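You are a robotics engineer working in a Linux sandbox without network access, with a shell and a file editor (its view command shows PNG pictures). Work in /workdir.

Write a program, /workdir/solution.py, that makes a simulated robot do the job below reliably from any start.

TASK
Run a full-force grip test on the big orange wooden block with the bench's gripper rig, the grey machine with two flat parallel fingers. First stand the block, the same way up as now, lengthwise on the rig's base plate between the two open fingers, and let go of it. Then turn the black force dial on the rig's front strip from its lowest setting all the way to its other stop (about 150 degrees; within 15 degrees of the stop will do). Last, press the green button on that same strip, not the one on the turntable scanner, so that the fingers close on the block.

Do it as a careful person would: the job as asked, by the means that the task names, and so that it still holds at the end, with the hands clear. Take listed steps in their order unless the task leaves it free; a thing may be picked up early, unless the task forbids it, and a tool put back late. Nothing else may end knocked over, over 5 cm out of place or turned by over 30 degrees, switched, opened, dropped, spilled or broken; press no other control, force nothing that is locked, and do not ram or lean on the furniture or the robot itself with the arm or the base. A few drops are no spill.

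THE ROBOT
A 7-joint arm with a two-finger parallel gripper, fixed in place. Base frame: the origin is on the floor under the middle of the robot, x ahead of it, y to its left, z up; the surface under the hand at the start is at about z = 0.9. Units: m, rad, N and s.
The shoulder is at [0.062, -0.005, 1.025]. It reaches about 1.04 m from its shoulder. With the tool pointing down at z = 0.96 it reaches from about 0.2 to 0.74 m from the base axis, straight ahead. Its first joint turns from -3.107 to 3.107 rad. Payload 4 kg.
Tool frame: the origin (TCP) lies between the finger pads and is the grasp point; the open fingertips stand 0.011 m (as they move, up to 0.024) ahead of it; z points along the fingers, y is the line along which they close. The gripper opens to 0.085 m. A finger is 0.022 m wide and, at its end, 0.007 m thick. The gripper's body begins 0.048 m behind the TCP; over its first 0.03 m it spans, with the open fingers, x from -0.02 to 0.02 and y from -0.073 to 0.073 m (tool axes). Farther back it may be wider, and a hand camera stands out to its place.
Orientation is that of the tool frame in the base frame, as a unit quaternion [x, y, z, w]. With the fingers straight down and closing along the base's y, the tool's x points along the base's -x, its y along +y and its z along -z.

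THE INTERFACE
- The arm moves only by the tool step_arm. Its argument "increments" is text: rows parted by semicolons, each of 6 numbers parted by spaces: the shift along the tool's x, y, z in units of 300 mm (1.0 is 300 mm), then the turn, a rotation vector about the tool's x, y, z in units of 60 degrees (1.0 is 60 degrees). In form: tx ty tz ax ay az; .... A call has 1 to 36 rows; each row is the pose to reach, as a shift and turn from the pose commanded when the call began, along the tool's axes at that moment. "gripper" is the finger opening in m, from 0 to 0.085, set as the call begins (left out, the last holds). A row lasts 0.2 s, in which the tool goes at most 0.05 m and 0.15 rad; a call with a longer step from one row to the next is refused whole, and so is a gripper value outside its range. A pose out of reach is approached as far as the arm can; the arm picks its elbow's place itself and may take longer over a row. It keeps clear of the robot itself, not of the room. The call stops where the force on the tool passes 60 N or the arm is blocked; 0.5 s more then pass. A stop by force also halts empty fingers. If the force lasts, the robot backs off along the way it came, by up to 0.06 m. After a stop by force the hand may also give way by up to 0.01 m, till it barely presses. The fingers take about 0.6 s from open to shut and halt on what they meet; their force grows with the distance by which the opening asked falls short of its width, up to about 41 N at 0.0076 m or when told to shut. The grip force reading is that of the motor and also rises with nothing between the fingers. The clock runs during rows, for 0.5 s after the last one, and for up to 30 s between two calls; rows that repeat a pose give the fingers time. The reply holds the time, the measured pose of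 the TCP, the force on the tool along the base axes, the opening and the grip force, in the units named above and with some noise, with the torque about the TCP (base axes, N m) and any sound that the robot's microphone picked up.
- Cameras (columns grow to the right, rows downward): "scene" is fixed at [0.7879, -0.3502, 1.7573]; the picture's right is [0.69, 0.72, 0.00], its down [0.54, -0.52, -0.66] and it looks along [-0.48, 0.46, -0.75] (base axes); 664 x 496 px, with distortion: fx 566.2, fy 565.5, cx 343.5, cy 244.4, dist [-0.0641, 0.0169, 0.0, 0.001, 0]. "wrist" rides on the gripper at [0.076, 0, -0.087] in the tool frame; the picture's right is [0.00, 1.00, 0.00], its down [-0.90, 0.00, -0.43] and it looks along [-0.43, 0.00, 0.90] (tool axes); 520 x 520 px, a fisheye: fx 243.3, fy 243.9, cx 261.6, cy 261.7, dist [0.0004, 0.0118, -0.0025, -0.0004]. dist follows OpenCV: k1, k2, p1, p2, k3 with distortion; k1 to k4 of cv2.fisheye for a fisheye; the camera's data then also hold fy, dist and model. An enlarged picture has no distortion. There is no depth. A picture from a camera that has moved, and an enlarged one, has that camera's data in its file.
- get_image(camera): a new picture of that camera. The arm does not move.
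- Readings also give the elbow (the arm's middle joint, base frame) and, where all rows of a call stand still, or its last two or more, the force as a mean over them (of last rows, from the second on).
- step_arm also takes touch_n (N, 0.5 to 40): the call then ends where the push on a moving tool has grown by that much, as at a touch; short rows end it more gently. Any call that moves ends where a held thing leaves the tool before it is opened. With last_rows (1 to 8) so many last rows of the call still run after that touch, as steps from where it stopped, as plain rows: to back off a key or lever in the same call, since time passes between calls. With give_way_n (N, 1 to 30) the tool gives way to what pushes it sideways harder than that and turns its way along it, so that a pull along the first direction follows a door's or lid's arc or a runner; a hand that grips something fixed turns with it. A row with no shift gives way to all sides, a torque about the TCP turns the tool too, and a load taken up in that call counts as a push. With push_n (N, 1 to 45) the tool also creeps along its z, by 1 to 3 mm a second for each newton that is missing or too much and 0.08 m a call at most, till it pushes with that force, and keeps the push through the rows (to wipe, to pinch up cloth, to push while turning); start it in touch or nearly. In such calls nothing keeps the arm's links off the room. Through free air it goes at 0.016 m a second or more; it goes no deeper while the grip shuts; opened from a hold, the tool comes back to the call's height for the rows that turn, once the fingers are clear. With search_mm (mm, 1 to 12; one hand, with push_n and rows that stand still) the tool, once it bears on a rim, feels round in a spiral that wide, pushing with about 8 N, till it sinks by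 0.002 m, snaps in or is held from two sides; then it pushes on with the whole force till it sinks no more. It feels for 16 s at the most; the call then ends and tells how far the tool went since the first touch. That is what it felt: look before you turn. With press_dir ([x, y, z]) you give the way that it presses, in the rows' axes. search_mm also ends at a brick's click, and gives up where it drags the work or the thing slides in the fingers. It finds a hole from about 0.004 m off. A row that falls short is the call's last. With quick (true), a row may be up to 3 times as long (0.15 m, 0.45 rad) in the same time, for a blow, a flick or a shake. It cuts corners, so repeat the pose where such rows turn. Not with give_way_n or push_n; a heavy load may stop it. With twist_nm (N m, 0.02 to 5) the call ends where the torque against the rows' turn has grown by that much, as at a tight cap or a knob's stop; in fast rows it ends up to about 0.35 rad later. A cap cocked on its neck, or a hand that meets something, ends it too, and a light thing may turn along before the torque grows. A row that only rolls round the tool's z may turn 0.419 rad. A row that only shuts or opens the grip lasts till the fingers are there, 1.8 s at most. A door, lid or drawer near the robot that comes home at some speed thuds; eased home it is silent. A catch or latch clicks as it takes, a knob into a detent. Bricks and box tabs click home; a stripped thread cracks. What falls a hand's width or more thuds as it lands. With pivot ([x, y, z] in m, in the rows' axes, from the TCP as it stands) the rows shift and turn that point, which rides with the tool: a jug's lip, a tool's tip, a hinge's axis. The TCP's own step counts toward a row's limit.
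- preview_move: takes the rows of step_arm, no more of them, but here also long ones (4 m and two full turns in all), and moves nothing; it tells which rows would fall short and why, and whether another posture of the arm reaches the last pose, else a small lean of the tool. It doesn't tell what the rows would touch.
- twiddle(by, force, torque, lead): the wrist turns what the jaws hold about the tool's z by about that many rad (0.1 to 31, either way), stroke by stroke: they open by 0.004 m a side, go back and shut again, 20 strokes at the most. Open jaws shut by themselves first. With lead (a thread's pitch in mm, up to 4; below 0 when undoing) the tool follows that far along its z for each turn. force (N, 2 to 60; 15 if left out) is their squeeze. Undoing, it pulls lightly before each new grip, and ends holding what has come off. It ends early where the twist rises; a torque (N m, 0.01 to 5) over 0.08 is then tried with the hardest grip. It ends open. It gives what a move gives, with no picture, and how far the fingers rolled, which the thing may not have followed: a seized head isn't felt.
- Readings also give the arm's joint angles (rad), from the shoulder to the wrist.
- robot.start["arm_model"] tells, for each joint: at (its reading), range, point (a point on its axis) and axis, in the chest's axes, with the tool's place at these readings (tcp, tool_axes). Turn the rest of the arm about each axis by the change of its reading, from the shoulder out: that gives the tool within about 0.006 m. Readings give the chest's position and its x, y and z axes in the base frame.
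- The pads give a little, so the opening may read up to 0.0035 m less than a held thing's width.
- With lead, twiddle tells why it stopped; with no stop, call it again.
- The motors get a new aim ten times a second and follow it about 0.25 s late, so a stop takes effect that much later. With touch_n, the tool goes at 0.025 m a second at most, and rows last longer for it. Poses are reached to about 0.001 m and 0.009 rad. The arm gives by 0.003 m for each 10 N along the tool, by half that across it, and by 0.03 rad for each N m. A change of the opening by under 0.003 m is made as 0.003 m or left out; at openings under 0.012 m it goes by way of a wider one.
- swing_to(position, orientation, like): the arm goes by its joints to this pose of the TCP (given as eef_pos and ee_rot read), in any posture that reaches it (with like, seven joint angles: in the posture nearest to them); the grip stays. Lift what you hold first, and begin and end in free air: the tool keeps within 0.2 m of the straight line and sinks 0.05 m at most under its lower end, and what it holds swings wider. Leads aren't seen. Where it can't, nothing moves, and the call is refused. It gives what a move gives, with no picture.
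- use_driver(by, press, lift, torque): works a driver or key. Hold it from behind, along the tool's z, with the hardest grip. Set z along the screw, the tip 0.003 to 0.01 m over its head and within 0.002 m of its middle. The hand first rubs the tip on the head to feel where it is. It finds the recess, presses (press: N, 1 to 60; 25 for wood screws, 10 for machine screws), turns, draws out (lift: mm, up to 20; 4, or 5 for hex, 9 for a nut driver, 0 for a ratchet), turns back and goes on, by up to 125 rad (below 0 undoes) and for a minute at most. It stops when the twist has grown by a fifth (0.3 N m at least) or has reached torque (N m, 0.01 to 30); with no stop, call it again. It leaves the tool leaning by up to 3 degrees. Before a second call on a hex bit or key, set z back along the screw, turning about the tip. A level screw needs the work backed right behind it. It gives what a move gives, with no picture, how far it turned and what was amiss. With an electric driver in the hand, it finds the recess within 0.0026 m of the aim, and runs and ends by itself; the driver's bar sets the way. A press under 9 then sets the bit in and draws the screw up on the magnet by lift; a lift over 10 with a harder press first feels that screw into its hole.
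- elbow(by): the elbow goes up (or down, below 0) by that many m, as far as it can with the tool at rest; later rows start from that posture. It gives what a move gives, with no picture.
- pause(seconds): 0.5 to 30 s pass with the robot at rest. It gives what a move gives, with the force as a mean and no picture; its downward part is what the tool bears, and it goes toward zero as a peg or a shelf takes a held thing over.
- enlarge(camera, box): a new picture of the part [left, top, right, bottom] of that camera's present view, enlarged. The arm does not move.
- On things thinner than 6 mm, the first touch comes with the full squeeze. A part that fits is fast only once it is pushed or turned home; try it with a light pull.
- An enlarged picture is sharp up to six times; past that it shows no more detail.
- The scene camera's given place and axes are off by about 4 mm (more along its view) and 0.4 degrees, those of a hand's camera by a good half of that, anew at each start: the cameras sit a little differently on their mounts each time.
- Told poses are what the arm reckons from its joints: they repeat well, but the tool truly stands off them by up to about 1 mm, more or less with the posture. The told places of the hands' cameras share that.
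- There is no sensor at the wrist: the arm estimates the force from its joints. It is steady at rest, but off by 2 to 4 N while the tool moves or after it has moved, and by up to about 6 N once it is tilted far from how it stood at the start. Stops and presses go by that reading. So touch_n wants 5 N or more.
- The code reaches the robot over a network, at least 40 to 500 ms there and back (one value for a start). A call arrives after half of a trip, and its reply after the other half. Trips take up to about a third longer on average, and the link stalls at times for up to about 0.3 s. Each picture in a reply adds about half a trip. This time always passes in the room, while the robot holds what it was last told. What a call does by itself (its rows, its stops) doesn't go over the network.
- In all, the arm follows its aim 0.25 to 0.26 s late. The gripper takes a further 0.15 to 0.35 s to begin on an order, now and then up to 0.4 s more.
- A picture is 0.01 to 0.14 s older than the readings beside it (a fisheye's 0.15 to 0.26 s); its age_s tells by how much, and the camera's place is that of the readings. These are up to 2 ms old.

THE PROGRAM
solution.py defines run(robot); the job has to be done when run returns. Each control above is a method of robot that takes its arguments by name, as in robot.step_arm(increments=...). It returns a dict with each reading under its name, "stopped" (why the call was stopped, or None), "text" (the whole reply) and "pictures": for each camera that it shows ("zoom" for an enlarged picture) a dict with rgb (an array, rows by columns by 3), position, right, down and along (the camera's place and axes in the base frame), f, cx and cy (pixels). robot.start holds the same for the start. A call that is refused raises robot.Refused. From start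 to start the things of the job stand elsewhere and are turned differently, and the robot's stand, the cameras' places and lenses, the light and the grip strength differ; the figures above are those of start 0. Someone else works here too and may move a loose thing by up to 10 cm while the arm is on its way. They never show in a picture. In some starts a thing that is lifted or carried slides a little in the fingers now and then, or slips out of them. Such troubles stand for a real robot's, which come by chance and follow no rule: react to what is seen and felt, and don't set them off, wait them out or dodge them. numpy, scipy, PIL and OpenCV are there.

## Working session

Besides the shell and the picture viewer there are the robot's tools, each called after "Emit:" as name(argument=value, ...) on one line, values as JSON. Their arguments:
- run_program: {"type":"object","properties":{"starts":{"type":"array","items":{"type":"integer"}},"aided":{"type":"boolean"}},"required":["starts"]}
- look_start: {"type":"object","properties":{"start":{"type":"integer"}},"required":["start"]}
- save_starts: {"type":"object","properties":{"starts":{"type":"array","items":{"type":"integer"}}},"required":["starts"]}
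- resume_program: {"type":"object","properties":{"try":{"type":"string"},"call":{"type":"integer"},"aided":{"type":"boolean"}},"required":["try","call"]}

Start 0 reads:
time_s: 0.0
eef_pos: [0.3389, 0.1643, 1.1712]
ee_rot: [0.001, 1.0, 0.0, 0.001]
wrist_force: [0.0, 0.0, 0.0]
ft_torque: [0.0, 0.0, 0.0]
gripper_width: 0.0853
grip_force: 0.1
joint angles: [0.302, 0.033, -0.237, 1.426, 0.009, 1.681, 2.602]
elbow: [0.073, -0.0019, 1.4448]
chest position: [-0.0, -0.0003, 1.0248]
chest axes: [[1.0, -0.0004, 0.0], [0.0004, 1.0, 0.0], [0.0, 0.0, 1.0]]
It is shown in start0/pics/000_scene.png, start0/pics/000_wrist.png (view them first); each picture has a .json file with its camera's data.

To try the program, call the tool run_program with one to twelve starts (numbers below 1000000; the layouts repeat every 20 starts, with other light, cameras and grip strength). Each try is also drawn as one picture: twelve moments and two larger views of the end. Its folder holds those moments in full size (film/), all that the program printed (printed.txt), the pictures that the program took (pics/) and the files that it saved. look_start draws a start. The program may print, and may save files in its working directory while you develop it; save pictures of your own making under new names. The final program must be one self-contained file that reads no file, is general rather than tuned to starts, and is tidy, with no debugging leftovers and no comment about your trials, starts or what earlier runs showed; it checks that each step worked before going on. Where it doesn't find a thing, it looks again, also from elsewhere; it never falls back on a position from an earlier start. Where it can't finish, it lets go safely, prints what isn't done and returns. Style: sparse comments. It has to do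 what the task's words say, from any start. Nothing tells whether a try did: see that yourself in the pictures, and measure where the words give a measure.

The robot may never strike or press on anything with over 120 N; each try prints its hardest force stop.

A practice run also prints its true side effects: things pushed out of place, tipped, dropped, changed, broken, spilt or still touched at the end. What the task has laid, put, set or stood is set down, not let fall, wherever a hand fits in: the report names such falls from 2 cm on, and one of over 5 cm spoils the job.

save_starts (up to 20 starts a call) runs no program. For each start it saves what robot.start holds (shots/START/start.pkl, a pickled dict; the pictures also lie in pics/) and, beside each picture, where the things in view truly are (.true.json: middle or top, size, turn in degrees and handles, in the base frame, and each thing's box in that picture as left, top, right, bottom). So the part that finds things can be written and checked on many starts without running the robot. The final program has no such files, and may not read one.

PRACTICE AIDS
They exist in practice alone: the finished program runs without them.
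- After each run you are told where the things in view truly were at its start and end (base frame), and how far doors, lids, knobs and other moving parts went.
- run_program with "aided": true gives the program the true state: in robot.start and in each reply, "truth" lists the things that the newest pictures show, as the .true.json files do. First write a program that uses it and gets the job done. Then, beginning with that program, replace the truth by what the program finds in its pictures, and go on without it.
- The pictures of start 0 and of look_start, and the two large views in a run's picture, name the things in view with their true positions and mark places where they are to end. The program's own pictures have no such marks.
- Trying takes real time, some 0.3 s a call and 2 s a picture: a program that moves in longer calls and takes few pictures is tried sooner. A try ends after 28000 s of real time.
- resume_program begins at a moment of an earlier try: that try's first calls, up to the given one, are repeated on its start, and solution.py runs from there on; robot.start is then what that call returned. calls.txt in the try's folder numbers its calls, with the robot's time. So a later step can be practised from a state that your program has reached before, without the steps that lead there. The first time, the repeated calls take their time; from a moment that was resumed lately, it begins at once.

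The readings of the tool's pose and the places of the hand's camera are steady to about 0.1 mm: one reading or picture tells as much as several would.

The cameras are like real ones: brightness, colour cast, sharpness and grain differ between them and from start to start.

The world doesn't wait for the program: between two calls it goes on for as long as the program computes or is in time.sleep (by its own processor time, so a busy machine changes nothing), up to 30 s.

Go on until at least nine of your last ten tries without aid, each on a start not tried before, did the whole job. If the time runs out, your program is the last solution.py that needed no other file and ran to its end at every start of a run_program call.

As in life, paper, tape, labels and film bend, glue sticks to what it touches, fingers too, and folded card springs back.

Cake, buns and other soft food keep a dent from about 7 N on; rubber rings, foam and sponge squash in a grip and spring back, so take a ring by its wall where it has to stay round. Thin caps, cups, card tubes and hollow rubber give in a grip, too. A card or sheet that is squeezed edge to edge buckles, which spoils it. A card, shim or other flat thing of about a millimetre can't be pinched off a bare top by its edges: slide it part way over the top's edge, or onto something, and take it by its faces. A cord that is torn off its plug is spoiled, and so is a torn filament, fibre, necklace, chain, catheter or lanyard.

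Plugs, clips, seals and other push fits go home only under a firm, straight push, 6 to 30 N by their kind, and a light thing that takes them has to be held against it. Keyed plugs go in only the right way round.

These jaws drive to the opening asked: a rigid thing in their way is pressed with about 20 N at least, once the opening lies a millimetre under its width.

```bash
cd /workdir; ls -laR . | head -50; cat start0/pics/*.json
```

```text
.:
total 16
drwxr-xr-x  4 agent agent 4096 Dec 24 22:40 .
drwxr-xr-x 22 root  root  4096 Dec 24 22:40 ..
drwxr-xr-x  2 agent agent 4096 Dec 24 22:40 pics
drwxr-xr-x  3 agent agent 4096 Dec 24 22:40 start0

./pics:
total 8
drwxr-xr-x 2 agent agent 4096 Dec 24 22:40 .
drwxr-xr-x 4 agent agent 4096 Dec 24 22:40 ..

./start0:
total 12
drwxr-xr-x 3 agent agent 4096 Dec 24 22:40 .
drwxr-xr-x 4 agent agent 4096 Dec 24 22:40 ..
drwxr-xr-x 2 agent agent 4096 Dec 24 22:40 pics

./start0/pics:
total 820
drwxr-xr-x 2 agent agent   4096 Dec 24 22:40 .
drwxr-xr-x 3 agent agent   4096 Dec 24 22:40 ..
-rw-r--r-- 1 agent agent    272 Jan  1  1970 000_scene.json
-rw-r--r-- 1 agent agent 419737 Jan  1  1970 000_scene.png
-rw-r--r-- 1 agent agent    272 Jan  1  1970 000_wrist.json
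-rw-r--r-- 1 agent agent 399291 Jan  1  1970 000_wrist.png
{"position": [0.7879, -0.3502, 1.7573], "right": [0.6941, 0.7199, 0.0], "down": [0.5379, -0.5186, -0.6646], "along": [-0.4785, 0.4613, -0.7472], "f": 566.2, "cx": 343.5, "cy": 244.4, "fy": 565.5, "dist": [-0.0641, 0.0169, 0.0, 0.001, 0], "model": "radial", "age_s": 0.069}{"position": [0.2631, 0.1637, 1.2579], "right": [0.0005, 1.0, 0.0006], "down": [0.9014, -0.0006, 0.4331], "along": [0.4331, 0.0003, -0.9014], "f": 243.3, "cx": 261.6, "cy": 261.7, "fy": 243.9, "dist": [0.0004, 0.0118, -0.0025, -0.0004], "model": "fisheye", "age_s": 0.178}
```

View /workdir/start0/pics/000_scene.png

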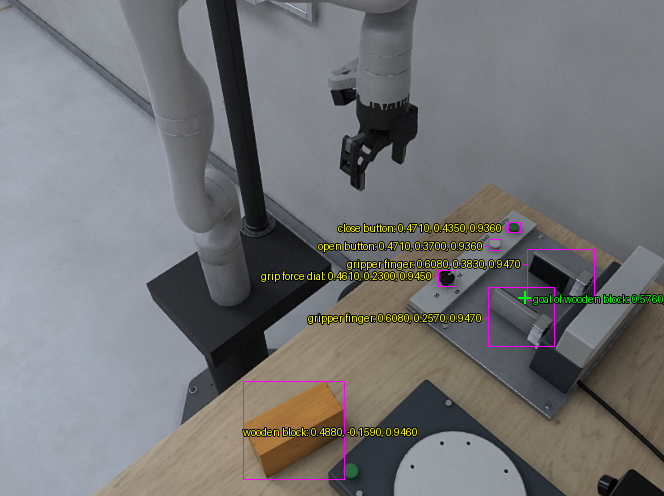

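View /workdir/start0/pics/000_wrist.png

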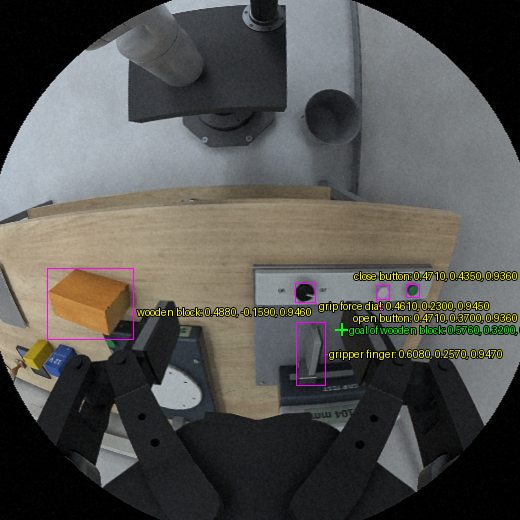

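Emit:
save_starts(starts=[0,1,2,3,4,5,6,7,8,9,10,11,12,13,14,15,16,17,18,19])

```text
shots/0: start.pkl, pics/000_scene.true.json, pics/000_wrist.true.json
shots/1: start.pkl, pics/000_scene.true.json, pics/000_wrist.true.json
shots/2: start.pkl, pics/000_scene.true.json, pics/000_wrist.true.json
shots/3: start.pkl, pics/000_scene.true.json, pics/000_wrist.true.json
shots/4: start.pkl, pics/000_scene.true.json, pics/000_wrist.true.json
shots/5: start.pkl, pics/000_scene.true.json, pics/000_wrist.true.json
shots/6: start.pkl, pics/000_scene.true.json, pics/000_wrist.true.json
shots/7: start.pkl, pics/000_scene.true.json, pics/000_wrist.true.json
shots/8: start.pkl, pics/000_scene.true.json, pics/000_wrist.true.json
shots/9: start.pkl, pics/000_scene.true.json, pics/000_wrist.true.json
shots/10: start.pkl, pics/000_scene.true.json, pics/000_wrist.true.json
shots/11: start.pkl, pics/000_scene.true.json, pics/000_wrist.true.json
shots/12: start.pkl, pics/000_scene.true.json, pics/000_wrist.true.json
shots/13: start.pkl, pics/000_scene.true.json, pics/000_wrist.true.json
shots/14: start.pkl, pics/000_scene.true.json, pics/000_wrist.true.json
shots/15: start.pkl, pics/000_scene.true.json, pics/000_wrist.true.json
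shots/16: start.pkl, pics/000_scene.true.json, pics/000_wrist.true.json
shots/17: start.pkl, pics/000_scene.true.json, pics/000_wrist.true.json
shots/18: start.pkl, pics/000_scene.true.json, pics/000_wrist.true.json
shots/19: start.pkl, pics/000_scene.true.json, pics/000_wrist.true.json
```

```bash
cd /workdir; ls -R shots | head -30; cat shots/0/pics/*.true.json; nproc; python3 -c "import cv2,scipy,numpy,sys;print(cv2.__version__,scipy.__version__,numpy.__version__,sys.version)"; pip list 2>/dev/null
```

```text
shots:
0
1
10
11
12
13
14
15
16
17
18
19
2
3
4
5
6
7
8
9

shots/0:
pics
start.pkl

shots/0/pics:
000_scene.json
000_scene.png
000_scene.true.json
{"time_s": 0.0, "things": [{"name": "wooden block", "centre": [0.488, -0.159, 0.946], "size": [0.135, 0.055, 0.093], "yaw": -103.0, "tilt": 0, "foot_top_z": [0.9, 0.993], "box": [243, 381, 344, 479]}, {"name": "gripper test bed", "top": [0.576, 0.32, 0.912], "size": [0.14, 0.096], "yaw": 180.0}, {"name": "grip force dial", "centre": [0.461, 0.23, 0.945], "handles": [[0.461, 0.23, 0.949]], "moves": "turns", "axis": [0.0, 0.0, -1.0], "pivot": [0.461, 0.23, 0.93], "now": -75.0, "shut_open": [-75.0, 75.0], "box": [438, 270, 455, 286]}, {"name": "close button", "centre": [0.471, 0.435, 0.936], "handles": [[0.471, 0.435, 0.941]], "moves": "slides", "axis": [0.0, 0.0, -1.0], "now": -0.0, "shut_open": [0.0, 0.004], "box": [508, 222, 520, 232]}, {"name": "open button", "centre": [0.471, 0.37, 0.936], "handles": [[0.471, 0.37, 0.941]], "moves": "slides", "axis": [0.0, 0.0, -1.0], "now": -0.0, "shut_open": [0.0, 0.004], "box": [489, 239, 501, 250]}, {"name": "gripper finger", "centre": [0.608, 0.257, 0.947], "moves": "slides", "axis": [0.0, 1.0, 0.0], "now": 0.0, "shut_open": [0.0, 0.05], "box": [488, 287, 554, 346]}, {"name":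 "gripper finger", "centre": [0.608, 0.383, 0.947], "moves": "slides", "axis": [0.0, -1.0, 0.0], "now": 0.0, "shut_open": [0.0, 0.05], "box": [527, 249, 594, 300]}]}{"time_s": 0.0, "things": [{"name": "wooden block", "centre": [0.488, -0.159, 0.946], "size": [0.135, 0.055, 0.093], "yaw": -103.0, "tilt": 0, "foot_top_z": [0.9, 0.993], "box": [47, 268, 133, 339]}, {"name": "gripper test bed", "top": [0.576, 0.32, 0.912], "size": [0.14, 0.096], "yaw": 180.0}, {"name": "grip force dial", "centre": [0.461, 0.23, 0.945], "handles": [[0.461, 0.23, 0.949]], "moves": "turns", "axis": [0.0, 0.0, -1.0], "pivot": [0.461, 0.23, 0.93], "now": -75.0, "shut_open": [-75.0, 75.0], "box": [295, 283, 315, 302]}, {"name": "close button", "centre": [0.471, 0.435, 0.936], "handles": [[0.471, 0.435, 0.941]], "moves": "slides", "axis": [0.0, 0.0, -1.0], "now": -0.0, "shut_open": [0.0, 0.004], "box": [406, 284, 419, 297]}, {"name": "open button", "centre": [0.471, 0.37, 0.936], "handles": [[0.471, 0.37, 0.941]], "moves": "slides", "axis": [0.0, 0.0, -1.0], "now": -0.0, "shut_open": [0.0, 0.004], "box": [376, 285, 389, 299]}, {"name": "gripper finger", "centre": [0.608, 0.257, 0.947], "moves": "slides", "axis": [0.0, 1.0, 0.0], "now": 0.0, "shut_open": [0.0, 0.05], "box": [296, 322, 325, 385]}, {"name": "gripper finger", "centre": [0.608, 0.383, 0.947], "moves": "slides", "axis": [0.0, -1.0, 0.0], "now": 0.0, "shut_open": [0.0, 0.05]}]}2
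4.12.0 1.16.1 2.3.5 3.13.15 (main, Aug  5 2026, 12:25:43) [GCC 15.3.0]
```

```bash
cd /workdir; cat > dump.py <<'E'
import json,pickle,numpy as np,cv2
for s in range(20):
    d=pickle.load(open(f'shots/{s}/start.pkl','rb'))
    th={}
    for c in('scene','wrist'):
        for t in json.load(open(f'shots/{s}/pics/000_{c}.true.json'))['things']:
            th[(t['name'],tuple(t.get('centre',t.get('top'))))]=t
    print('==',s,d['eef_pos'],d['ee_rot'],d['pictures']['scene']['position'],d['pictures']['scene']['rgb'].shape, d.get('chest position'))
    for k,t in th.items():
        print('   ',{a:b for a,b in t.items() if a not in('box','moves')})
d=pickle.load(open(f'shots/0/start.pkl','rb'))
for k,v in d.items():
    if k!='pictures':print(k,v)
print({k:v for k,v in d['pictures']['wrist'].items() if k!='rgb'})
for c in ('scene','wrist'):
  for g in range(0,20,6):
    ims=[cv2.imread(f'shots/{s}/pics/000_{c}.png') for s in range(g,min(g+6,20))]
    ims=[cv2.resize(i,ims[0].shape[1::-1]) for i in ims]
    while len(ims)<6: ims.append(ims[0]*0)
    cv2.imwrite(f'/tmp/{c}{g}.png',np.vstack([np.hstack(ims[:3]),np.hstack(ims[3:])]))
E
python3 dump.py | cut -c1-330 | grep -v finger
```

```text
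== 0 [0.3389, 0.1643, 1.1712] [0.001, 1.0, 0.0, 0.001] [ 0.7879 -0.3502  1.7573] (496, 664, 3) [-0.0, -0.0003, 1.0248]
    {'name': 'wooden block', 'centre': [0.488, -0.159, 0.946], 'size': [0.135, 0.055, 0.093], 'yaw': -103.0, 'tilt': 0, 'foot_top_z': [0.9, 0.993]}
    {'name': 'gripper test bed', 'top': [0.576, 0.32, 0.912], 'size': [0.14, 0.096], 'yaw': 180.0}
    {'name': 'grip force dial', 'centre': [0.461, 0.23, 0.945], 'handles': [[0.461, 0.23, 0.949]], 'axis': [0.0, 0.0, -1.0], 'pivot': [0.461, 0.23, 0.93], 'now': -75.0, 'shut_open': [-75.0, 75.0]}
    {'name': 'close button', 'centre': [0.471, 0.435, 0.936], 'handles': [[0.471, 0.435, 0.941]], 'axis': [0.0, 0.0, -1.0], 'now': -0.0, 'shut_open': [0.0, 0.004]}
    {'name': 'open button', 'centre': [0.471, 0.37, 0.936], 'handles': [[0.471, 0.37, 0.941]], 'axis': [0.0, 0.0, -1.0], 'now': -0.0, 'shut_open': [0.0, 0.004]}
== 1 [0.4292, 0.1644, 1.1712] [0.001, 1.0, -0.001, 0.0] [-0.243   0.3943  1.5942] (496, 664, 3) [0.0001, -0.0002, 1.0249]
    {'name': 'wooden block', 'centre': [0.456, -0.163, 0.946], 'size': [0.135, 0.055, 0.093], 'yaw': -62.0, 'tilt': 0, 'foot_top_z': [0.9, 0.993]}
    {'name': 'gripper test bed', 'top': [0.526, 0.32, 0.912], 'size': [0.14, 0.096], 'yaw': 180.0}
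    {'name': 'grip force dial', 'centre': [0.411, 0.23, 0.945], 'handles': [[0.411, 0.23, 0.949]], 'axis': [0.0, 0.0, -1.0], 'pivot': [0.411, 0.23, 0.93], 'now': -75.0, 'shut_open': [-75.0, 75.0]}
    {'name': 'close button', 'centre': [0.421, 0.435, 0.936], 'handles': [[0.421, 0.435, 0.941]], 'axis': [0.0, 0.0, -1.0], 'now': -0.0, 'shut_open': [0.0, 0.004]}
    {'name': 'open button', 'centre': [0.421, 0.37, 0.936], 'handles': [[0.421, 0.37, 0.941]], 'axis': [0.0, 0.0, -1.0], 'now': -0.0, 'shut_open': [0.0, 0.004]}
    {'name': 'scan button', 'centre': [0.541, -0.145, 0.951], 'handles': [[0.541, -0.145, 0.956]], 'axis': [0.0, 0.0, -1.0], 'now': -0.0, 'shut_open': [0.0, 0.004]}
    {'name': 'scanner turntable', 'centre': [0.671, -0.06, 0.952], 'axis': [0.0, 0.0, 1.0], 'pivot': [0.671, -0.06, 0.95], 'now': 0.0, 'shut_open': [0.0, 360.0]}
    {'name': 'left workbench drawer', 'centre': [0.502, 0.029, 0.776], 'handles': [[0.302, 0.029, 0.798]], 'axis': [-1.0, 0.0, 0.0], 'now': 0.0, 'shut_open': [0.0, 0.465]}
== 2 [0.3616, 0.1037, 1.171] [0.001, 1.0, 0.0, 0.0] [0.8754 0.382  1.765 ] (496, 664, 3) [-0.0001, 0.0, 1.0247]
    {'name': 'wooden block', 'centre': [0.526, -0.097, 0.946], 'size': [0.135, 0.055, 0.093], 'yaw': 150.0, 'tilt': 0, 'foot_top_z': [0.9, 0.993]}
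    {'name': 'gripper test bed', 'top': [0.626, 0.27, 0.912], 'size': [0.14, 0.096], 'yaw': 180.0}
    {'name': 'grip force dial', 'centre': [0.511, 0.18, 0.945], 'handles': [[0.511, 0.18, 0.949]], 'axis': [0.0, 0.0, -1.0], 'pivot': [0.511, 0.18, 0.93], 'now': -75.0, 'shut_open': [-75.0, 75.0]}
    {'name': 'close button', 'centre': [0.521, 0.385, 0.936], 'handles': [[0.521, 0.385, 0.941]], 'axis': [0.0, 0.0, -1.0], 'now': -0.0, 'shut_open': [0.0, 0.004]}
    {'name': 'open button', 'centre': [0.521, 0.32, 0.936], 'handles': [[0.521, 0.32, 0.941]], 'axis': [0.0, 0.0, -1.0], 'now': -0.0, 'shut_open': [0.0, 0.004]}
== 3 [0.3638, -0.0949, 1.2056] [0.001, 1.0, -0.001, -0.001] [-0.1175  0.3835  1.6696] (496, 664, 3) [0.0, 0.0001, 1.0248]
    {'name': 'wooden block', 'centre': [0.447, -0.067, 0.946], 'size': [0.135, 0.055, 0.093], 'yaw': 14.0, 'tilt': 0, 'foot_top_z': [0.9, 0.993]}
    {'name': 'gripper test bed', 'top': [0.576, 0.32, 0.912], 'size': [0.14, 0.096], 'yaw': 180.0}
    {'name': 'grip force dial', 'centre': [0.461, 0.23, 0.945], 'handles': [[0.461, 0.23, 0.949]], 'axis': [0.0, 0.0, -1.0], 'pivot': [0.461, 0.23, 0.93], 'now': -75.0, 'shut_open': [-75.0, 75.0]}
    {'name': 'close button', 'centre': [0.471, 0.435, 0.936], 'handles': [[0.471, 0.435, 0.941]], 'axis': [0.0, 0.0, -1.0], 'now': -0.0, 'shut_open': [0.0, 0.004]}
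    {'name': 'scan button', 'centre': [0.591, -0.145, 0.951], 'handles': [[0.591, -0.145, 0.956]], 'axis': [0.0, 0.0, -1.0], 'now': -0.0, 'shut_open': [0.0, 0.004]}
    {'name': 'scanner turntable', 'centre': [0.721, -0.06, 0.952], 'axis': [0.0, 0.0, 1.0], 'pivot': [0.721, -0.06, 0.95], 'now': 0.0, 'shut_open': [0.0, 360.0]}
== 4 [0.2797, 0.2515, 1.2026] [0.001, 1.0, 0.0, 0.0] [ 0.6103 -0.4592  1.7113] (496, 664, 3) [0.0001, 0.0, 1.0249]
    {'name': 'wooden block', 'centre': [0.47, -0.12, 0.946], 'size': [0.135, 0.055, 0.093], 'yaw': 127.0, 'tilt': 0, 'foot_top_z': [0.9, 0.993]}
    {'name': 'gripper test bed', 'top': [0.576, 0.32, 0.912], 'size': [0.14, 0.096], 'yaw': 180.0}
    {'name': 'grip force dial', 'centre': [0.461, 0.23, 0.945], 'handles': [[0.461, 0.23, 0.949]], 'axis': [0.0, 0.0, -1.0], 'pivot': [0.461, 0.23, 0.93], 'now': -75.0, 'shut_open': [-75.0, 75.0]}
    {'name': 'close button', 'centre': [0.471, 0.435, 0.936], 'handles': [[0.471, 0.435, 0.941]], 'axis': [0.0, 0.0, -1.0], 'now': -0.0, 'shut_open': [0.0, 0.004]}
    {'name': 'open button', 'centre': [0.471, 0.37, 0.936], 'handles': [[0.471, 0.37, 0.941]], 'axis': [0.0, 0.0, -1.0], 'now': -0.0, 'shut_open': [0.0, 0.004]}
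== 5 [0.3738, 0.0401, 1.1714] [0.001, 1.0, 0.0, 0.0] [0.8712 0.014  1.7814] (496, 664, 3) [-0.0, -0.0, 1.0246]
    {'name': 'wooden block', 'centre': [0.421, -0.081, 0.946], 'size': [0.135, 0.055, 0.093], 'yaw': -72.0, 'tilt': 0, 'foot_top_z': [0.9, 0.993]}
    {'name': 'gripper test bed', 'top': [0.526, 0.32, 0.912], 'size': [0.14, 0.096], 'yaw': 180.0}
    {'name': 'grip force dial', 'centre': [0.411, 0.23, 0.945], 'handles': [[0.411, 0.23, 0.949]], 'axis': [0.0, 0.0, -1.0], 'pivot': [0.411, 0.23, 0.93], 'now': -75.0, 'shut_open': [-75.0, 75.0]}
    {'name': 'close button', 'centre': [0.421, 0.435, 0.936], 'handles': [[0.421, 0.435, 0.941]], 'axis': [0.0, 0.0, -1.0], 'now': -0.0, 'shut_open': [0.0, 0.004]}
    {'name': 'scan button', 'centre': [0.541, -0.145, 0.951], 'handles': [[0.541, -0.145, 0.956]], 'axis': [0.0, 0.0, -1.0], 'now': -0.0, 'shut_open': [0.0, 0.004]}
    {'name': 'scanner turntable', 'centre': [0.671, -0.06, 0.952], 'axis': [0.0, 0.0, 1.0], 'pivot': [0.671, -0.06, 0.95], 'now': 0.0, 'shut_open': [0.0, 360.0]}
    {'name': 'open button', 'centre': [0.421, 0.37, 0.936], 'handles': [[0.421, 0.37, 0.941]], 'axis': [0.0, 0.0, -1.0], 'now': -0.0, 'shut_open': [0.0, 0.004]}
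    {'name': 'battery pack', 'centre': [0.661, -0.222, 0.945], 'size': [0.06, 0.04, 0.09], 'yaw': -94.0, 'tilt': 0, 'foot_top_z': [0.9, 0.99]}
== 6 [0.3691, -0.0741, 1.2077] [0.002, 1.0, 0.001, 0.002] [ 0.5914 -0.4002  1.6349] (496, 664, 3) [0.0001, 0.0001, 1.0246]
    {'name': 'wooden block', 'centre': [0.485, 0.048, 0.946], 'size': [0.135, 0.055, 0.093], 'yaw': 4.0, 'tilt': 0, 'foot_top_z': [0.9, 0.993]}
    {'name': 'gripper test bed', 'top': [0.576, 0.27, 0.912], 'size': [0.14, 0.096], 'yaw': 180.0}
    {'name': 'grip force dial', 'centre': [0.461, 0.18, 0.945], 'handles': [[0.461, 0.18, 0.949]], 'axis': [0.0, 0.0, -1.0], 'pivot': [0.461, 0.18, 0.93], 'now': -75.0, 'shut_open': [-75.0, 75.0]}
    {'name': 'close button', 'centre': [0.471, 0.385, 0.936], 'handles': [[0.471, 0.385, 0.941]], 'axis': [0.0, 0.0, -1.0], 'now': -0.0, 'shut_open': [0.0, 0.004]}
    {'name': 'scan button', 'centre': [0.591, -0.195, 0.951], 'handles': [[0.591, -0.195, 0.956]], 'axis': [0.0, 0.0, -1.0], 'now': -0.0, 'shut_open': [0.0, 0.004]}
    {'name': 'scanner turntable', 'centre': [0.721, -0.11, 0.952], 'axis': [0.0, 0.0, 1.0], 'pivot': [0.721, -0.11, 0.95], 'now': 0.0, 'shut_open': [0.0, 360.0]}
== 7 [0.3965, 0.2329, 1.1713] [0.001, 1.0, 0.0, 0.0] [ 0.5506 -0.397   1.6808] (496, 664, 3) [-0.0, -0.0, 1.0247]
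    {'name': 'wooden block', 'centre': [0.454, -0.015, 0.946], 'size': [0.135, 0.055, 0.093], 'yaw': 56.0, 'tilt': 0, 'foot_top_z': [0.9, 0.993]}
    {'name': 'gripper test bed', 'top': [0.526, 0.27, 0.912], 'size': [0.14, 0.096], 'yaw': 180.0}
    {'name': 'grip force dial', 'centre': [0.411, 0.18, 0.945], 'handles': [[0.411, 0.18, 0.949]], 'axis': [0.0, 0.0, -1.0], 'pivot': [0.411, 0.18, 0.93], 'now': -75.0, 'shut_open': [-75.0, 75.0]}
    {'name': 'close button', 'centre': [0.421, 0.385, 0.936], 'handles': [[0.421, 0.385, 0.941]], 'axis': [0.0, 0.0, -1.0], 'now': -0.0, 'shut_open': [0.0, 0.004]}
    {'name': 'open button', 'centre': [0.421, 0.32, 0.936], 'handles': [[0.421, 0.32, 0.941]], 'axis': [0.0, 0.0, -1.0], 'now': -0.0, 'shut_open': [0.0, 0.004]}
== 8 [0.1502, 0.3445, 1.1706] [0.001, 1.0, 0.0, -0.001] [0.8006 0.4882 1.7966] (496, 664, 3) [0.0001, -0.0001, 1.0249]
    {'name': 'wooden block', 'centre': [0.542, -0.045, 0.946], 'size': [0.135, 0.055, 0.093], 'yaw': -11.0, 'tilt': 0, 'foot_top_z': [0.9, 0.993]}
    {'name': 'gripper test bed', 'top': [0.626, 0.32, 0.912], 'size': [0.14, 0.096], 'yaw': 180.0}
    {'name': 'grip force dial', 'centre': [0.511, 0.23, 0.945], 'handles': [[0.511, 0.23, 0.949]], 'axis': [0.0, 0.0, -1.0], 'pivot': [0.511, 0.23, 0.93], 'now': -75.0, 'shut_open': [-75.0, 75.0]}
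    {'name': 'close button', 'centre': [0.521, 0.435, 0.936], 'handles': [[0.521, 0.435, 0.941]], 'axis': [0.0, 0.0, -1.0], 'now': -0.0, 'shut_open': [0.0, 0.004]}
    {'name': 'open button', 'centre': [0.521, 0.37, 0.936], 'handles': [[0.521, 0.37, 0.941]], 'axis': [0.0, 0.0, -1.0], 'now': -0.0, 'shut_open': [0.0, 0.004]}
== 9 [0.2964, 0.2313, 1.215] [0.0, 1.0, 0.0, 0.0] [0.9644 0.1177 1.7676] (496, 664, 3) [0.0, 0.0, 1.0248]
    {'name': 'wooden block', 'centre': [0.554, -0.1, 0.946], 'size': [0.135, 0.055, 0.093], 'yaw': -116.0, 'tilt': 0, 'foot_top_z': [0.9, 0.993]}
    {'name': 'gripper test bed', 'top': [0.626, 0.27, 0.912], 'size': [0.14, 0.096], 'yaw': 180.0}
    {'name': 'grip force dial', 'centre': [0.511, 0.18, 0.945], 'handles': [[0.511, 0.18, 0.949]], 'axis': [0.0, 0.0, -1.0], 'pivot': [0.511, 0.18, 0.93], 'now': -75.0, 'shut_open': [-75.0, 75.0]}
    {'name': 'close button', 'centre': [0.521, 0.385, 0.936], 'handles': [[0.521, 0.385, 0.941]], 'axis': [0.0, 0.0, -1.0], 'now': -0.0, 'shut_open': [0.0, 0.004]}
    {'name': 'open button', 'centre': [0.521, 0.32, 0.936], 'handles': [[0.521, 0.32, 0.941]], 'axis': [0.0, 0.0, -1.0], 'now': -0.0, 'shut_open': [0.0, 0.004]}
== 10 [0.3743, 0.0433, 1.2242] [0.0, 1.0, 0.0, 0.001] [-0.3766  0.4643  1.8038] (496, 664, 3) [-0.0001, -0.0, 1.0248]
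    {'name': 'wooden block', 'centre': [0.562, 0.003, 0.946], 'size': [0.135, 0.055, 0.093], 'yaw': 76.0, 'tilt': 0, 'foot_top_z': [0.9, 0.993]}
    {'name': 'gripper test bed', 'top': [0.626, 0.32, 0.912], 'size': [0.14, 0.096], 'yaw': 180.0}
    {'name': 'grip force dial', 'centre': [0.511, 0.23, 0.945], 'handles': [[0.511, 0.23, 0.949]], 'axis': [0.0, 0.0, -1.0], 'pivot': [0.511, 0.23, 0.93], 'now': -75.0, 'shut_open': [-75.0, 75.0]}
    {'name': 'close button', 'centre': [0.521, 0.435, 0.936], 'handles': [[0.521, 0.435, 0.941]], 'axis': [0.0, 0.0, -1.0], 'now': -0.0, 'shut_open': [0.0, 0.004]}
    {'name': 'scan button', 'centre': [0.641, -0.145, 0.951], 'handles': [[0.641, -0.145, 0.956]], 'axis': [0.0, 0.0, -1.0], 'now': -0.0, 'shut_open': [0.0, 0.004]}
== 11 [0.331, 0.1786, 1.1709] [0.0, 1.0, 0.0, 0.0] [0.8621 0.4881 1.6782] (496, 664, 3) [0.0, -0.0, 1.0245]
    {'name': 'wooden block', 'centre': [0.394, -0.032, 0.946], 'size': [0.135, 0.055, 0.093], 'yaw': -46.0, 'tilt': 0, 'foot_top_z': [0.9, 0.993]}
    {'name': 'gripper test bed', 'top': [0.526, 0.32, 0.912], 'size': [0.14, 0.096], 'yaw': 180.0}
    {'name': 'grip force dial', 'centre': [0.411, 0.23, 0.945], 'handles': [[0.411, 0.23, 0.949]], 'axis': [0.0, 0.0, -1.0], 'pivot': [0.411, 0.23, 0.93], 'now': -75.0, 'shut_open': [-75.0, 75.0]}
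    {'name': 'close button', 'centre': [0.421, 0.435, 0.936], 'handles': [[0.421, 0.435, 0.941]], 'axis': [0.0, 0.0, -1.0], 'now': -0.0, 'shut_open': [0.0, 0.004]}
    {'name': 'open button', 'centre': [0.421, 0.37, 0.936], 'handles': [[0.421, 0.37, 0.941]], 'axis': [0.0, 0.0, -1.0], 'now': -0.0, 'shut_open': [0.0, 0.004]}
    {'name': 'scan button', 'centre': [0.541, -0.145, 0.951], 'handles': [[0.541, -0.145, 0.956]], 'axis': [0.0, 0.0, -1.0], 'now': -0.0, 'shut_open': [0.0, 0.004]}
== 12 [0.4219, 0.0619, 1.1711] [0.0, 1.0, -0.001, 0.001] [ 0.9167 -0.1349  1.7758] (496, 664, 3) [0.0001, 0.0, 1.025]
    {'name': 'wooden block', 'centre': [0.453, -0.092, 0.946], 'size': [0.135, 0.055, 0.093], 'yaw': 11.0, 'tilt': 0, 'foot_top_z': [0.9, 0.993]}
    {'name': 'gripper test bed', 'top': [0.576, 0.37, 0.912], 'size': [0.14, 0.096], 'yaw': 180.0}
    {'name': 'grip force dial', 'centre': [0.461, 0.28, 0.945], 'handles': [[0.461, 0.28, 0.949]], 'axis': [0.0, 0.0, -1.0], 'pivot': [0.461, 0.28, 0.93], 'now': -75.0, 'shut_open': [-75.0, 75.0]}
    {'name': 'close button', 'centre': [0.471, 0.485, 0.936], 'handles': [[0.471, 0.485, 0.941]], 'axis': [0.0, 0.0, -1.0], 'now': -0.0, 'shut_open': [0.0, 0.004]}
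    {'name': 'scan button', 'centre': [0.591, -0.095, 0.951], 'handles': [[0.591, -0.095, 0.956]], 'axis': [0.0, 0.0, -1.0], 'now': -0.0, 'shut_open': [0.0, 0.004]}
    {'name': 'scanner turntable', 'centre': [0.721, -0.01, 0.952], 'axis': [0.0, 0.0, 1.0], 'pivot': [0.721, -0.01, 0.95], 'now': 0.0, 'shut_open': [0.0, 360.0]}
    {'name': 'open button', 'centre': [0.471, 0.42, 0.936], 'handles': [[0.471, 0.42, 0.941]], 'axis': [0.0, 0.0, -1.0], 'now': -0.0, 'shut_open': [0.0, 0.004]}
== 13 [0.4285, 0.2276, 1.171] [0.0, 1.0, 0.0, 0.0] [ 0.772  -0.4381  1.7206] (496, 664, 3) [0.0001, 0.0001, 1.0247]
    {'name': 'wooden block', 'centre': [0.494, -0.183, 0.946], 'size': [0.135, 0.055, 0.093], 'yaw': 45.0, 'tilt': 0, 'foot_top_z': [0.9, 0.993]}
    {'name': 'gripper test bed', 'top': [0.576, 0.32, 0.912], 'size': [0.14, 0.096], 'yaw': 180.0}
    {'name': 'grip force dial', 'centre': [0.461, 0.23, 0.945], 'handles': [[0.461, 0.23, 0.949]], 'axis': [0.0, 0.0, -1.0], 'pivot': [0.461, 0.23, 0.93], 'now': -75.0, 'shut_open': [-75.0, 75.0]}
    {'name': 'close button', 'centre': [0.471, 0.435, 0.936], 'handles': [[0.471, 0.435, 0.941]], 'axis': [0.0, 0.0, -1.0], 'now': -0.0, 'shut_open': [0.0, 0.004]}
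    {'name': 'open button', 'centre': [0.471, 0.37, 0.936], 'handles': [[0.471, 0.37, 0.941]], 'axis': [0.0, 0.0, -1.0], 'now': -0.0, 'shut_open': [0.0, 0.004]}
== 14 [0.1534, 0.3435, 1.171] [0.001, 1.0, 0.0, 0.0] [ 0.7566 -0.1399  1.7733] (496, 664, 3) [0.0001, 0.0, 1.0248]
    {'name': 'wooden block', 'centre': [0.527, 0.046, 0.946], 'size': [0.135, 0.055, 0.093], 'yaw': 95.0, 'tilt': 0, 'foot_top_z': [0.9, 0.993]}
    {'name': 'gripper test bed', 'top': [0.576, 0.32, 0.912], 'size': [0.14, 0.096], 'yaw': 180.0}
    {'name': 'grip force dial', 'centre': [0.461, 0.23, 0.945], 'handles': [[0.461, 0.23, 0.949]], 'axis': [0.0, 0.0, -1.0], 'pivot': [0.461, 0.23, 0.93], 'now': -75.0, 'shut_open': [-75.0, 75.0]}
    {'name': 'close button', 'centre': [0.471, 0.435, 0.936], 'handles': [[0.471, 0.435, 0.941]], 'axis': [0.0, 0.0, -1.0], 'now': -0.0, 'shut_open': [0.0, 0.004]}
    {'name': 'open button', 'centre': [0.471, 0.37, 0.936], 'handles': [[0.471, 0.37, 0.941]], 'axis': [0.0, 0.0, -1.0], 'now': -0.0, 'shut_open': [0.0, 0.004]}
== 15 [0.1534, 0.3436, 1.171] [0.0, 1.0, 0.001, 0.0] [ 0.7696 -0.2247  1.7276] (496, 664, 3) [0.0002, 0.0001, 1.025]
    {'name': 'wooden block', 'centre': [0.604, 0.081, 0.946], 'size': [0.135, 0.055, 0.093], 'yaw': -159.0, 'tilt': 0, 'foot_top_z': [0.9, 0.993]}
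    {'name': 'gripper test bed', 'top': [0.626, 0.32, 0.912], 'size': [0.14, 0.096], 'yaw': 180.0}
    {'name': 'grip force dial', 'centre': [0.511, 0.23, 0.945], 'handles': [[0.511, 0.23, 0.949]], 'axis': [0.0, 0.0, -1.0], 'pivot': [0.511, 0.23, 0.93], 'now': -75.0, 'shut_open': [-75.0, 75.0]}
    {'name': 'close button', 'centre': [0.521, 0.435, 0.936], 'handles': [[0.521, 0.435, 0.941]], 'axis': [0.0, 0.0, -1.0], 'now': -0.0, 'shut_open': [0.0, 0.004]}
    {'name': 'open button', 'centre': [0.521, 0.37, 0.936], 'handles': [[0.521, 0.37, 0.941]], 'axis': [0.0, 0.0, -1.0], 'now': -0.0, 'shut_open': [0.0, 0.004]}
== 16 [0.1261, 0.3538, 1.2179] [0.0, 1.0, -0.001, -0.001] [ 0.6828 -0.6467  2.03  ] (496, 664, 3) [0.0001, 0.0001, 1.0248]
    {'name': 'wooden block', 'centre': [0.413, -0.169, 0.946], 'size': [0.135, 0.055, 0.093], 'yaw': 79.0, 'tilt': 0, 'foot_top_z': [0.9, 0.993]}
    {'name': 'gripper test bed', 'top': [0.526, 0.27, 0.912], 'size': [0.14, 0.096], 'yaw': 180.0}
    {'name': 'grip force dial', 'centre': [0.411, 0.18, 0.945], 'handles': [[0.411, 0.18, 0.949]], 'axis': [0.0, 0.0, -1.0], 'pivot': [0.411, 0.18, 0.93], 'now': -75.0, 'shut_open': [-75.0, 75.0]}
    {'name': 'close button', 'centre': [0.421, 0.385, 0.936], 'handles': [[0.421, 0.385, 0.941]], 'axis': [0.0, 0.0, -1.0], 'now': -0.0, 'shut_open': [0.0, 0.004]}
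    {'name': 'open button', 'centre': [0.421, 0.32, 0.936], 'handles': [[0.421, 0.32, 0.941]], 'axis': [0.0, 0.0, -1.0], 'now': -0.0, 'shut_open': [0.0, 0.004]}
== 17 [0.3689, 0.2293, 1.2008] [0.001, 1.0, 0.001, 0.0] [ 0.5266 -0.5968  2.0496] (496, 664, 3) [-0.0001, -0.0001, 1.0249]
    {'name': 'wooden block', 'centre': [0.508, -0.092, 0.946], 'size': [0.135, 0.055, 0.093], 'yaw': 163.0, 'tilt': 0, 'foot_top_z': [0.9, 0.993]}
    {'name': 'gripper test bed', 'top': [0.626, 0.32, 0.912], 'size': [0.14, 0.096], 'yaw': 180.0}
    {'name': 'grip force dial', 'centre': [0.511, 0.23, 0.945], 'handles': [[0.511, 0.23, 0.949]], 'axis': [0.0, 0.0, -1.0], 'pivot': [0.511, 0.23, 0.93], 'now': -75.0, 'shut_open': [-75.0, 75.0]}
    {'name': 'close button', 'centre': [0.521, 0.435, 0.936], 'handles': [[0.521, 0.435, 0.941]], 'axis': [0.0, 0.0, -1.0], 'now': -0.0, 'shut_open': [0.0, 0.004]}
    {'name': 'open button', 'centre': [0.521, 0.37, 0.936], 'handles': [[0.521, 0.37, 0.941]], 'axis': [0.0, 0.0, -1.0], 'now': -0.0, 'shut_open': [0.0, 0.004]}
== 18 [0.3715, 0.0608, 1.1961] [0.001, 1.0, 0.001, 0.0] [ 0.7457 -0.113   1.7353] (496, 664, 3) [0.0001, 0.0001, 1.0247]
    {'name': 'wooden block', 'centre': [0.512, 0.145, 0.946], 'size': [0.135, 0.055, 0.093], 'yaw': 23.0, 'tilt': 0, 'foot_top_z': [0.9, 0.993]}
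    {'name': 'gripper test bed', 'top': [0.576, 0.37, 0.912], 'size': [0.14, 0.096], 'yaw': 180.0}
    {'name': 'grip force dial', 'centre': [0.461, 0.28, 0.945], 'handles': [[0.461, 0.28, 0.949]], 'axis': [0.0, 0.0, -1.0], 'pivot': [0.461, 0.28, 0.93], 'now': -75.0, 'shut_open': [-75.0, 75.0]}
    {'name': 'close button', 'centre': [0.471, 0.485, 0.936], 'handles': [[0.471, 0.485, 0.941]], 'axis': [0.0, 0.0, -1.0], 'now': -0.0, 'shut_open': [0.0, 0.004]}
    {'name': 'scanner turntable', 'centre': [0.721, -0.01, 0.952], 'axis': [0.0, 0.0, 1.0], 'pivot': [0.721, -0.01, 0.95], 'now': 0.0, 'shut_open': [0.0, 360.0]}
== 19 [0.3666, 0.2776, 1.1713] [0.001, 1.0, 0.001, 0.0] [ 0.4998 -0.4402  1.6927] (496, 664, 3) [-0.0, 0.0, 1.0248]
    {'name': 'wooden block', 'centre': [0.529, -0.056, 0.946], 'size': [0.135, 0.055, 0.093], 'yaw': 85.0, 'tilt': 0, 'foot_top_z': [0.9, 0.993]}
    {'name': 'gripper test bed', 'top': [0.576, 0.32, 0.912], 'size': [0.14, 0.096], 'yaw': 180.0}
    {'name': 'grip force dial', 'centre': [0.461, 0.23, 0.945], 'handles': [[0.461, 0.23, 0.949]], 'axis': [0.0, 0.0, -1.0], 'pivot': [0.461, 0.23, 0.93], 'now': -75.0, 'shut_open': [-75.0, 75.0]}
    {'name': 'close button', 'centre': [0.471, 0.435, 0.936], 'handles': [[0.471, 0.435, 0.941]], 'axis': [0.0, 0.0, -1.0], 'now': -0.0, 'shut_open': [0.0, 0.004]}
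    {'name': 'open button', 'centre': [0.471, 0.37, 0.936], 'handles': [[0.471, 0.37, 0.941]], 'axis': [0.0, 0.0, -1.0], 'now': -0.0, 'shut_open': [0.0, 0.004]}
stopped None
text time_s: 0.0
eef_pos: [0.3389, 0.1643, 1.1712]
ee_rot: [0.001, 1.0, 0.0, 0.001]
wrist_force: [0.0, 0.0, 0.0]
ft_torque: [0.0, 0.0, 0.0]
gripper_width: 0.0853
grip_force: 0.1
joint angles: [0.302, 0.033, -0.237, 1.426, 0.009, 1.681, 2.602]
elbow: [0.073, -0.0019, 1.4448]
chest position: [-0.0, -0.0003, 1.0248]
chest axes: [[1.0, -0.0004, 0.0], [0.0004, 1.0, 0.0], [0.0, 0.0, 1.0]]
time_s 0.0
eef_pos [0.3389, 0.1643, 1.1712]
ee_rot [0.001, 1.0, 0.0, 0.001]
wrist_force [0.0, 0.0, 0.0]
ft_torque [0.0, 0.0, 0.0]
gripper_width 0.0853
grip_force 0.1
joint angles [0.302, 0.033, -0.237, 1.426, 0.009, 1.681, 2.602]
elbow [0.073, -0.0019, 1.4448]
chest position [-0.0, -0.0003, 1.0248]
chest axes [[1.0, -0.0004, 0.0], [0.0004, 1.0, 0.0], [0.0, 0.0, 1.0]]
arm_model {'at': [0.30142, 0.03281, -0.23789, 1.42611, 0.00855, 1.68128, 2.60141], 'range': [[-3.05433, 3.05433], [-2.19911, 2.19911], [-3.05433, 3.05433], [0.03491, 2.53073], [-3.05433, 3.05433], [-2.04204, 2.04204], [-3.05433, 3.05433]], 'point': [[0.06, 0.0, -0.1284], [0.0616, -0.0051, 0.0], [0.0701, -0.0092, 0.2103], [0.0734
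{'position': array([0.2631, 0.1637, 1.2579]), 'right': array([5.e-04, 1.e+00, 6.e-04]), 'down': array([ 9.014e-01, -6.000e-04,  4.331e-01]), 'along': array([ 4.331e-01,  3.000e-04, -9.014e-01]), 'f': 243.3, 'cx': 261.6, 'cy': 261.7, 'fy': 243.9, 'dist': array([ 0.0004,  0.0118, -0.0025, -0.0004]), 'model': 'fisheye', 'age_s': 0.
```

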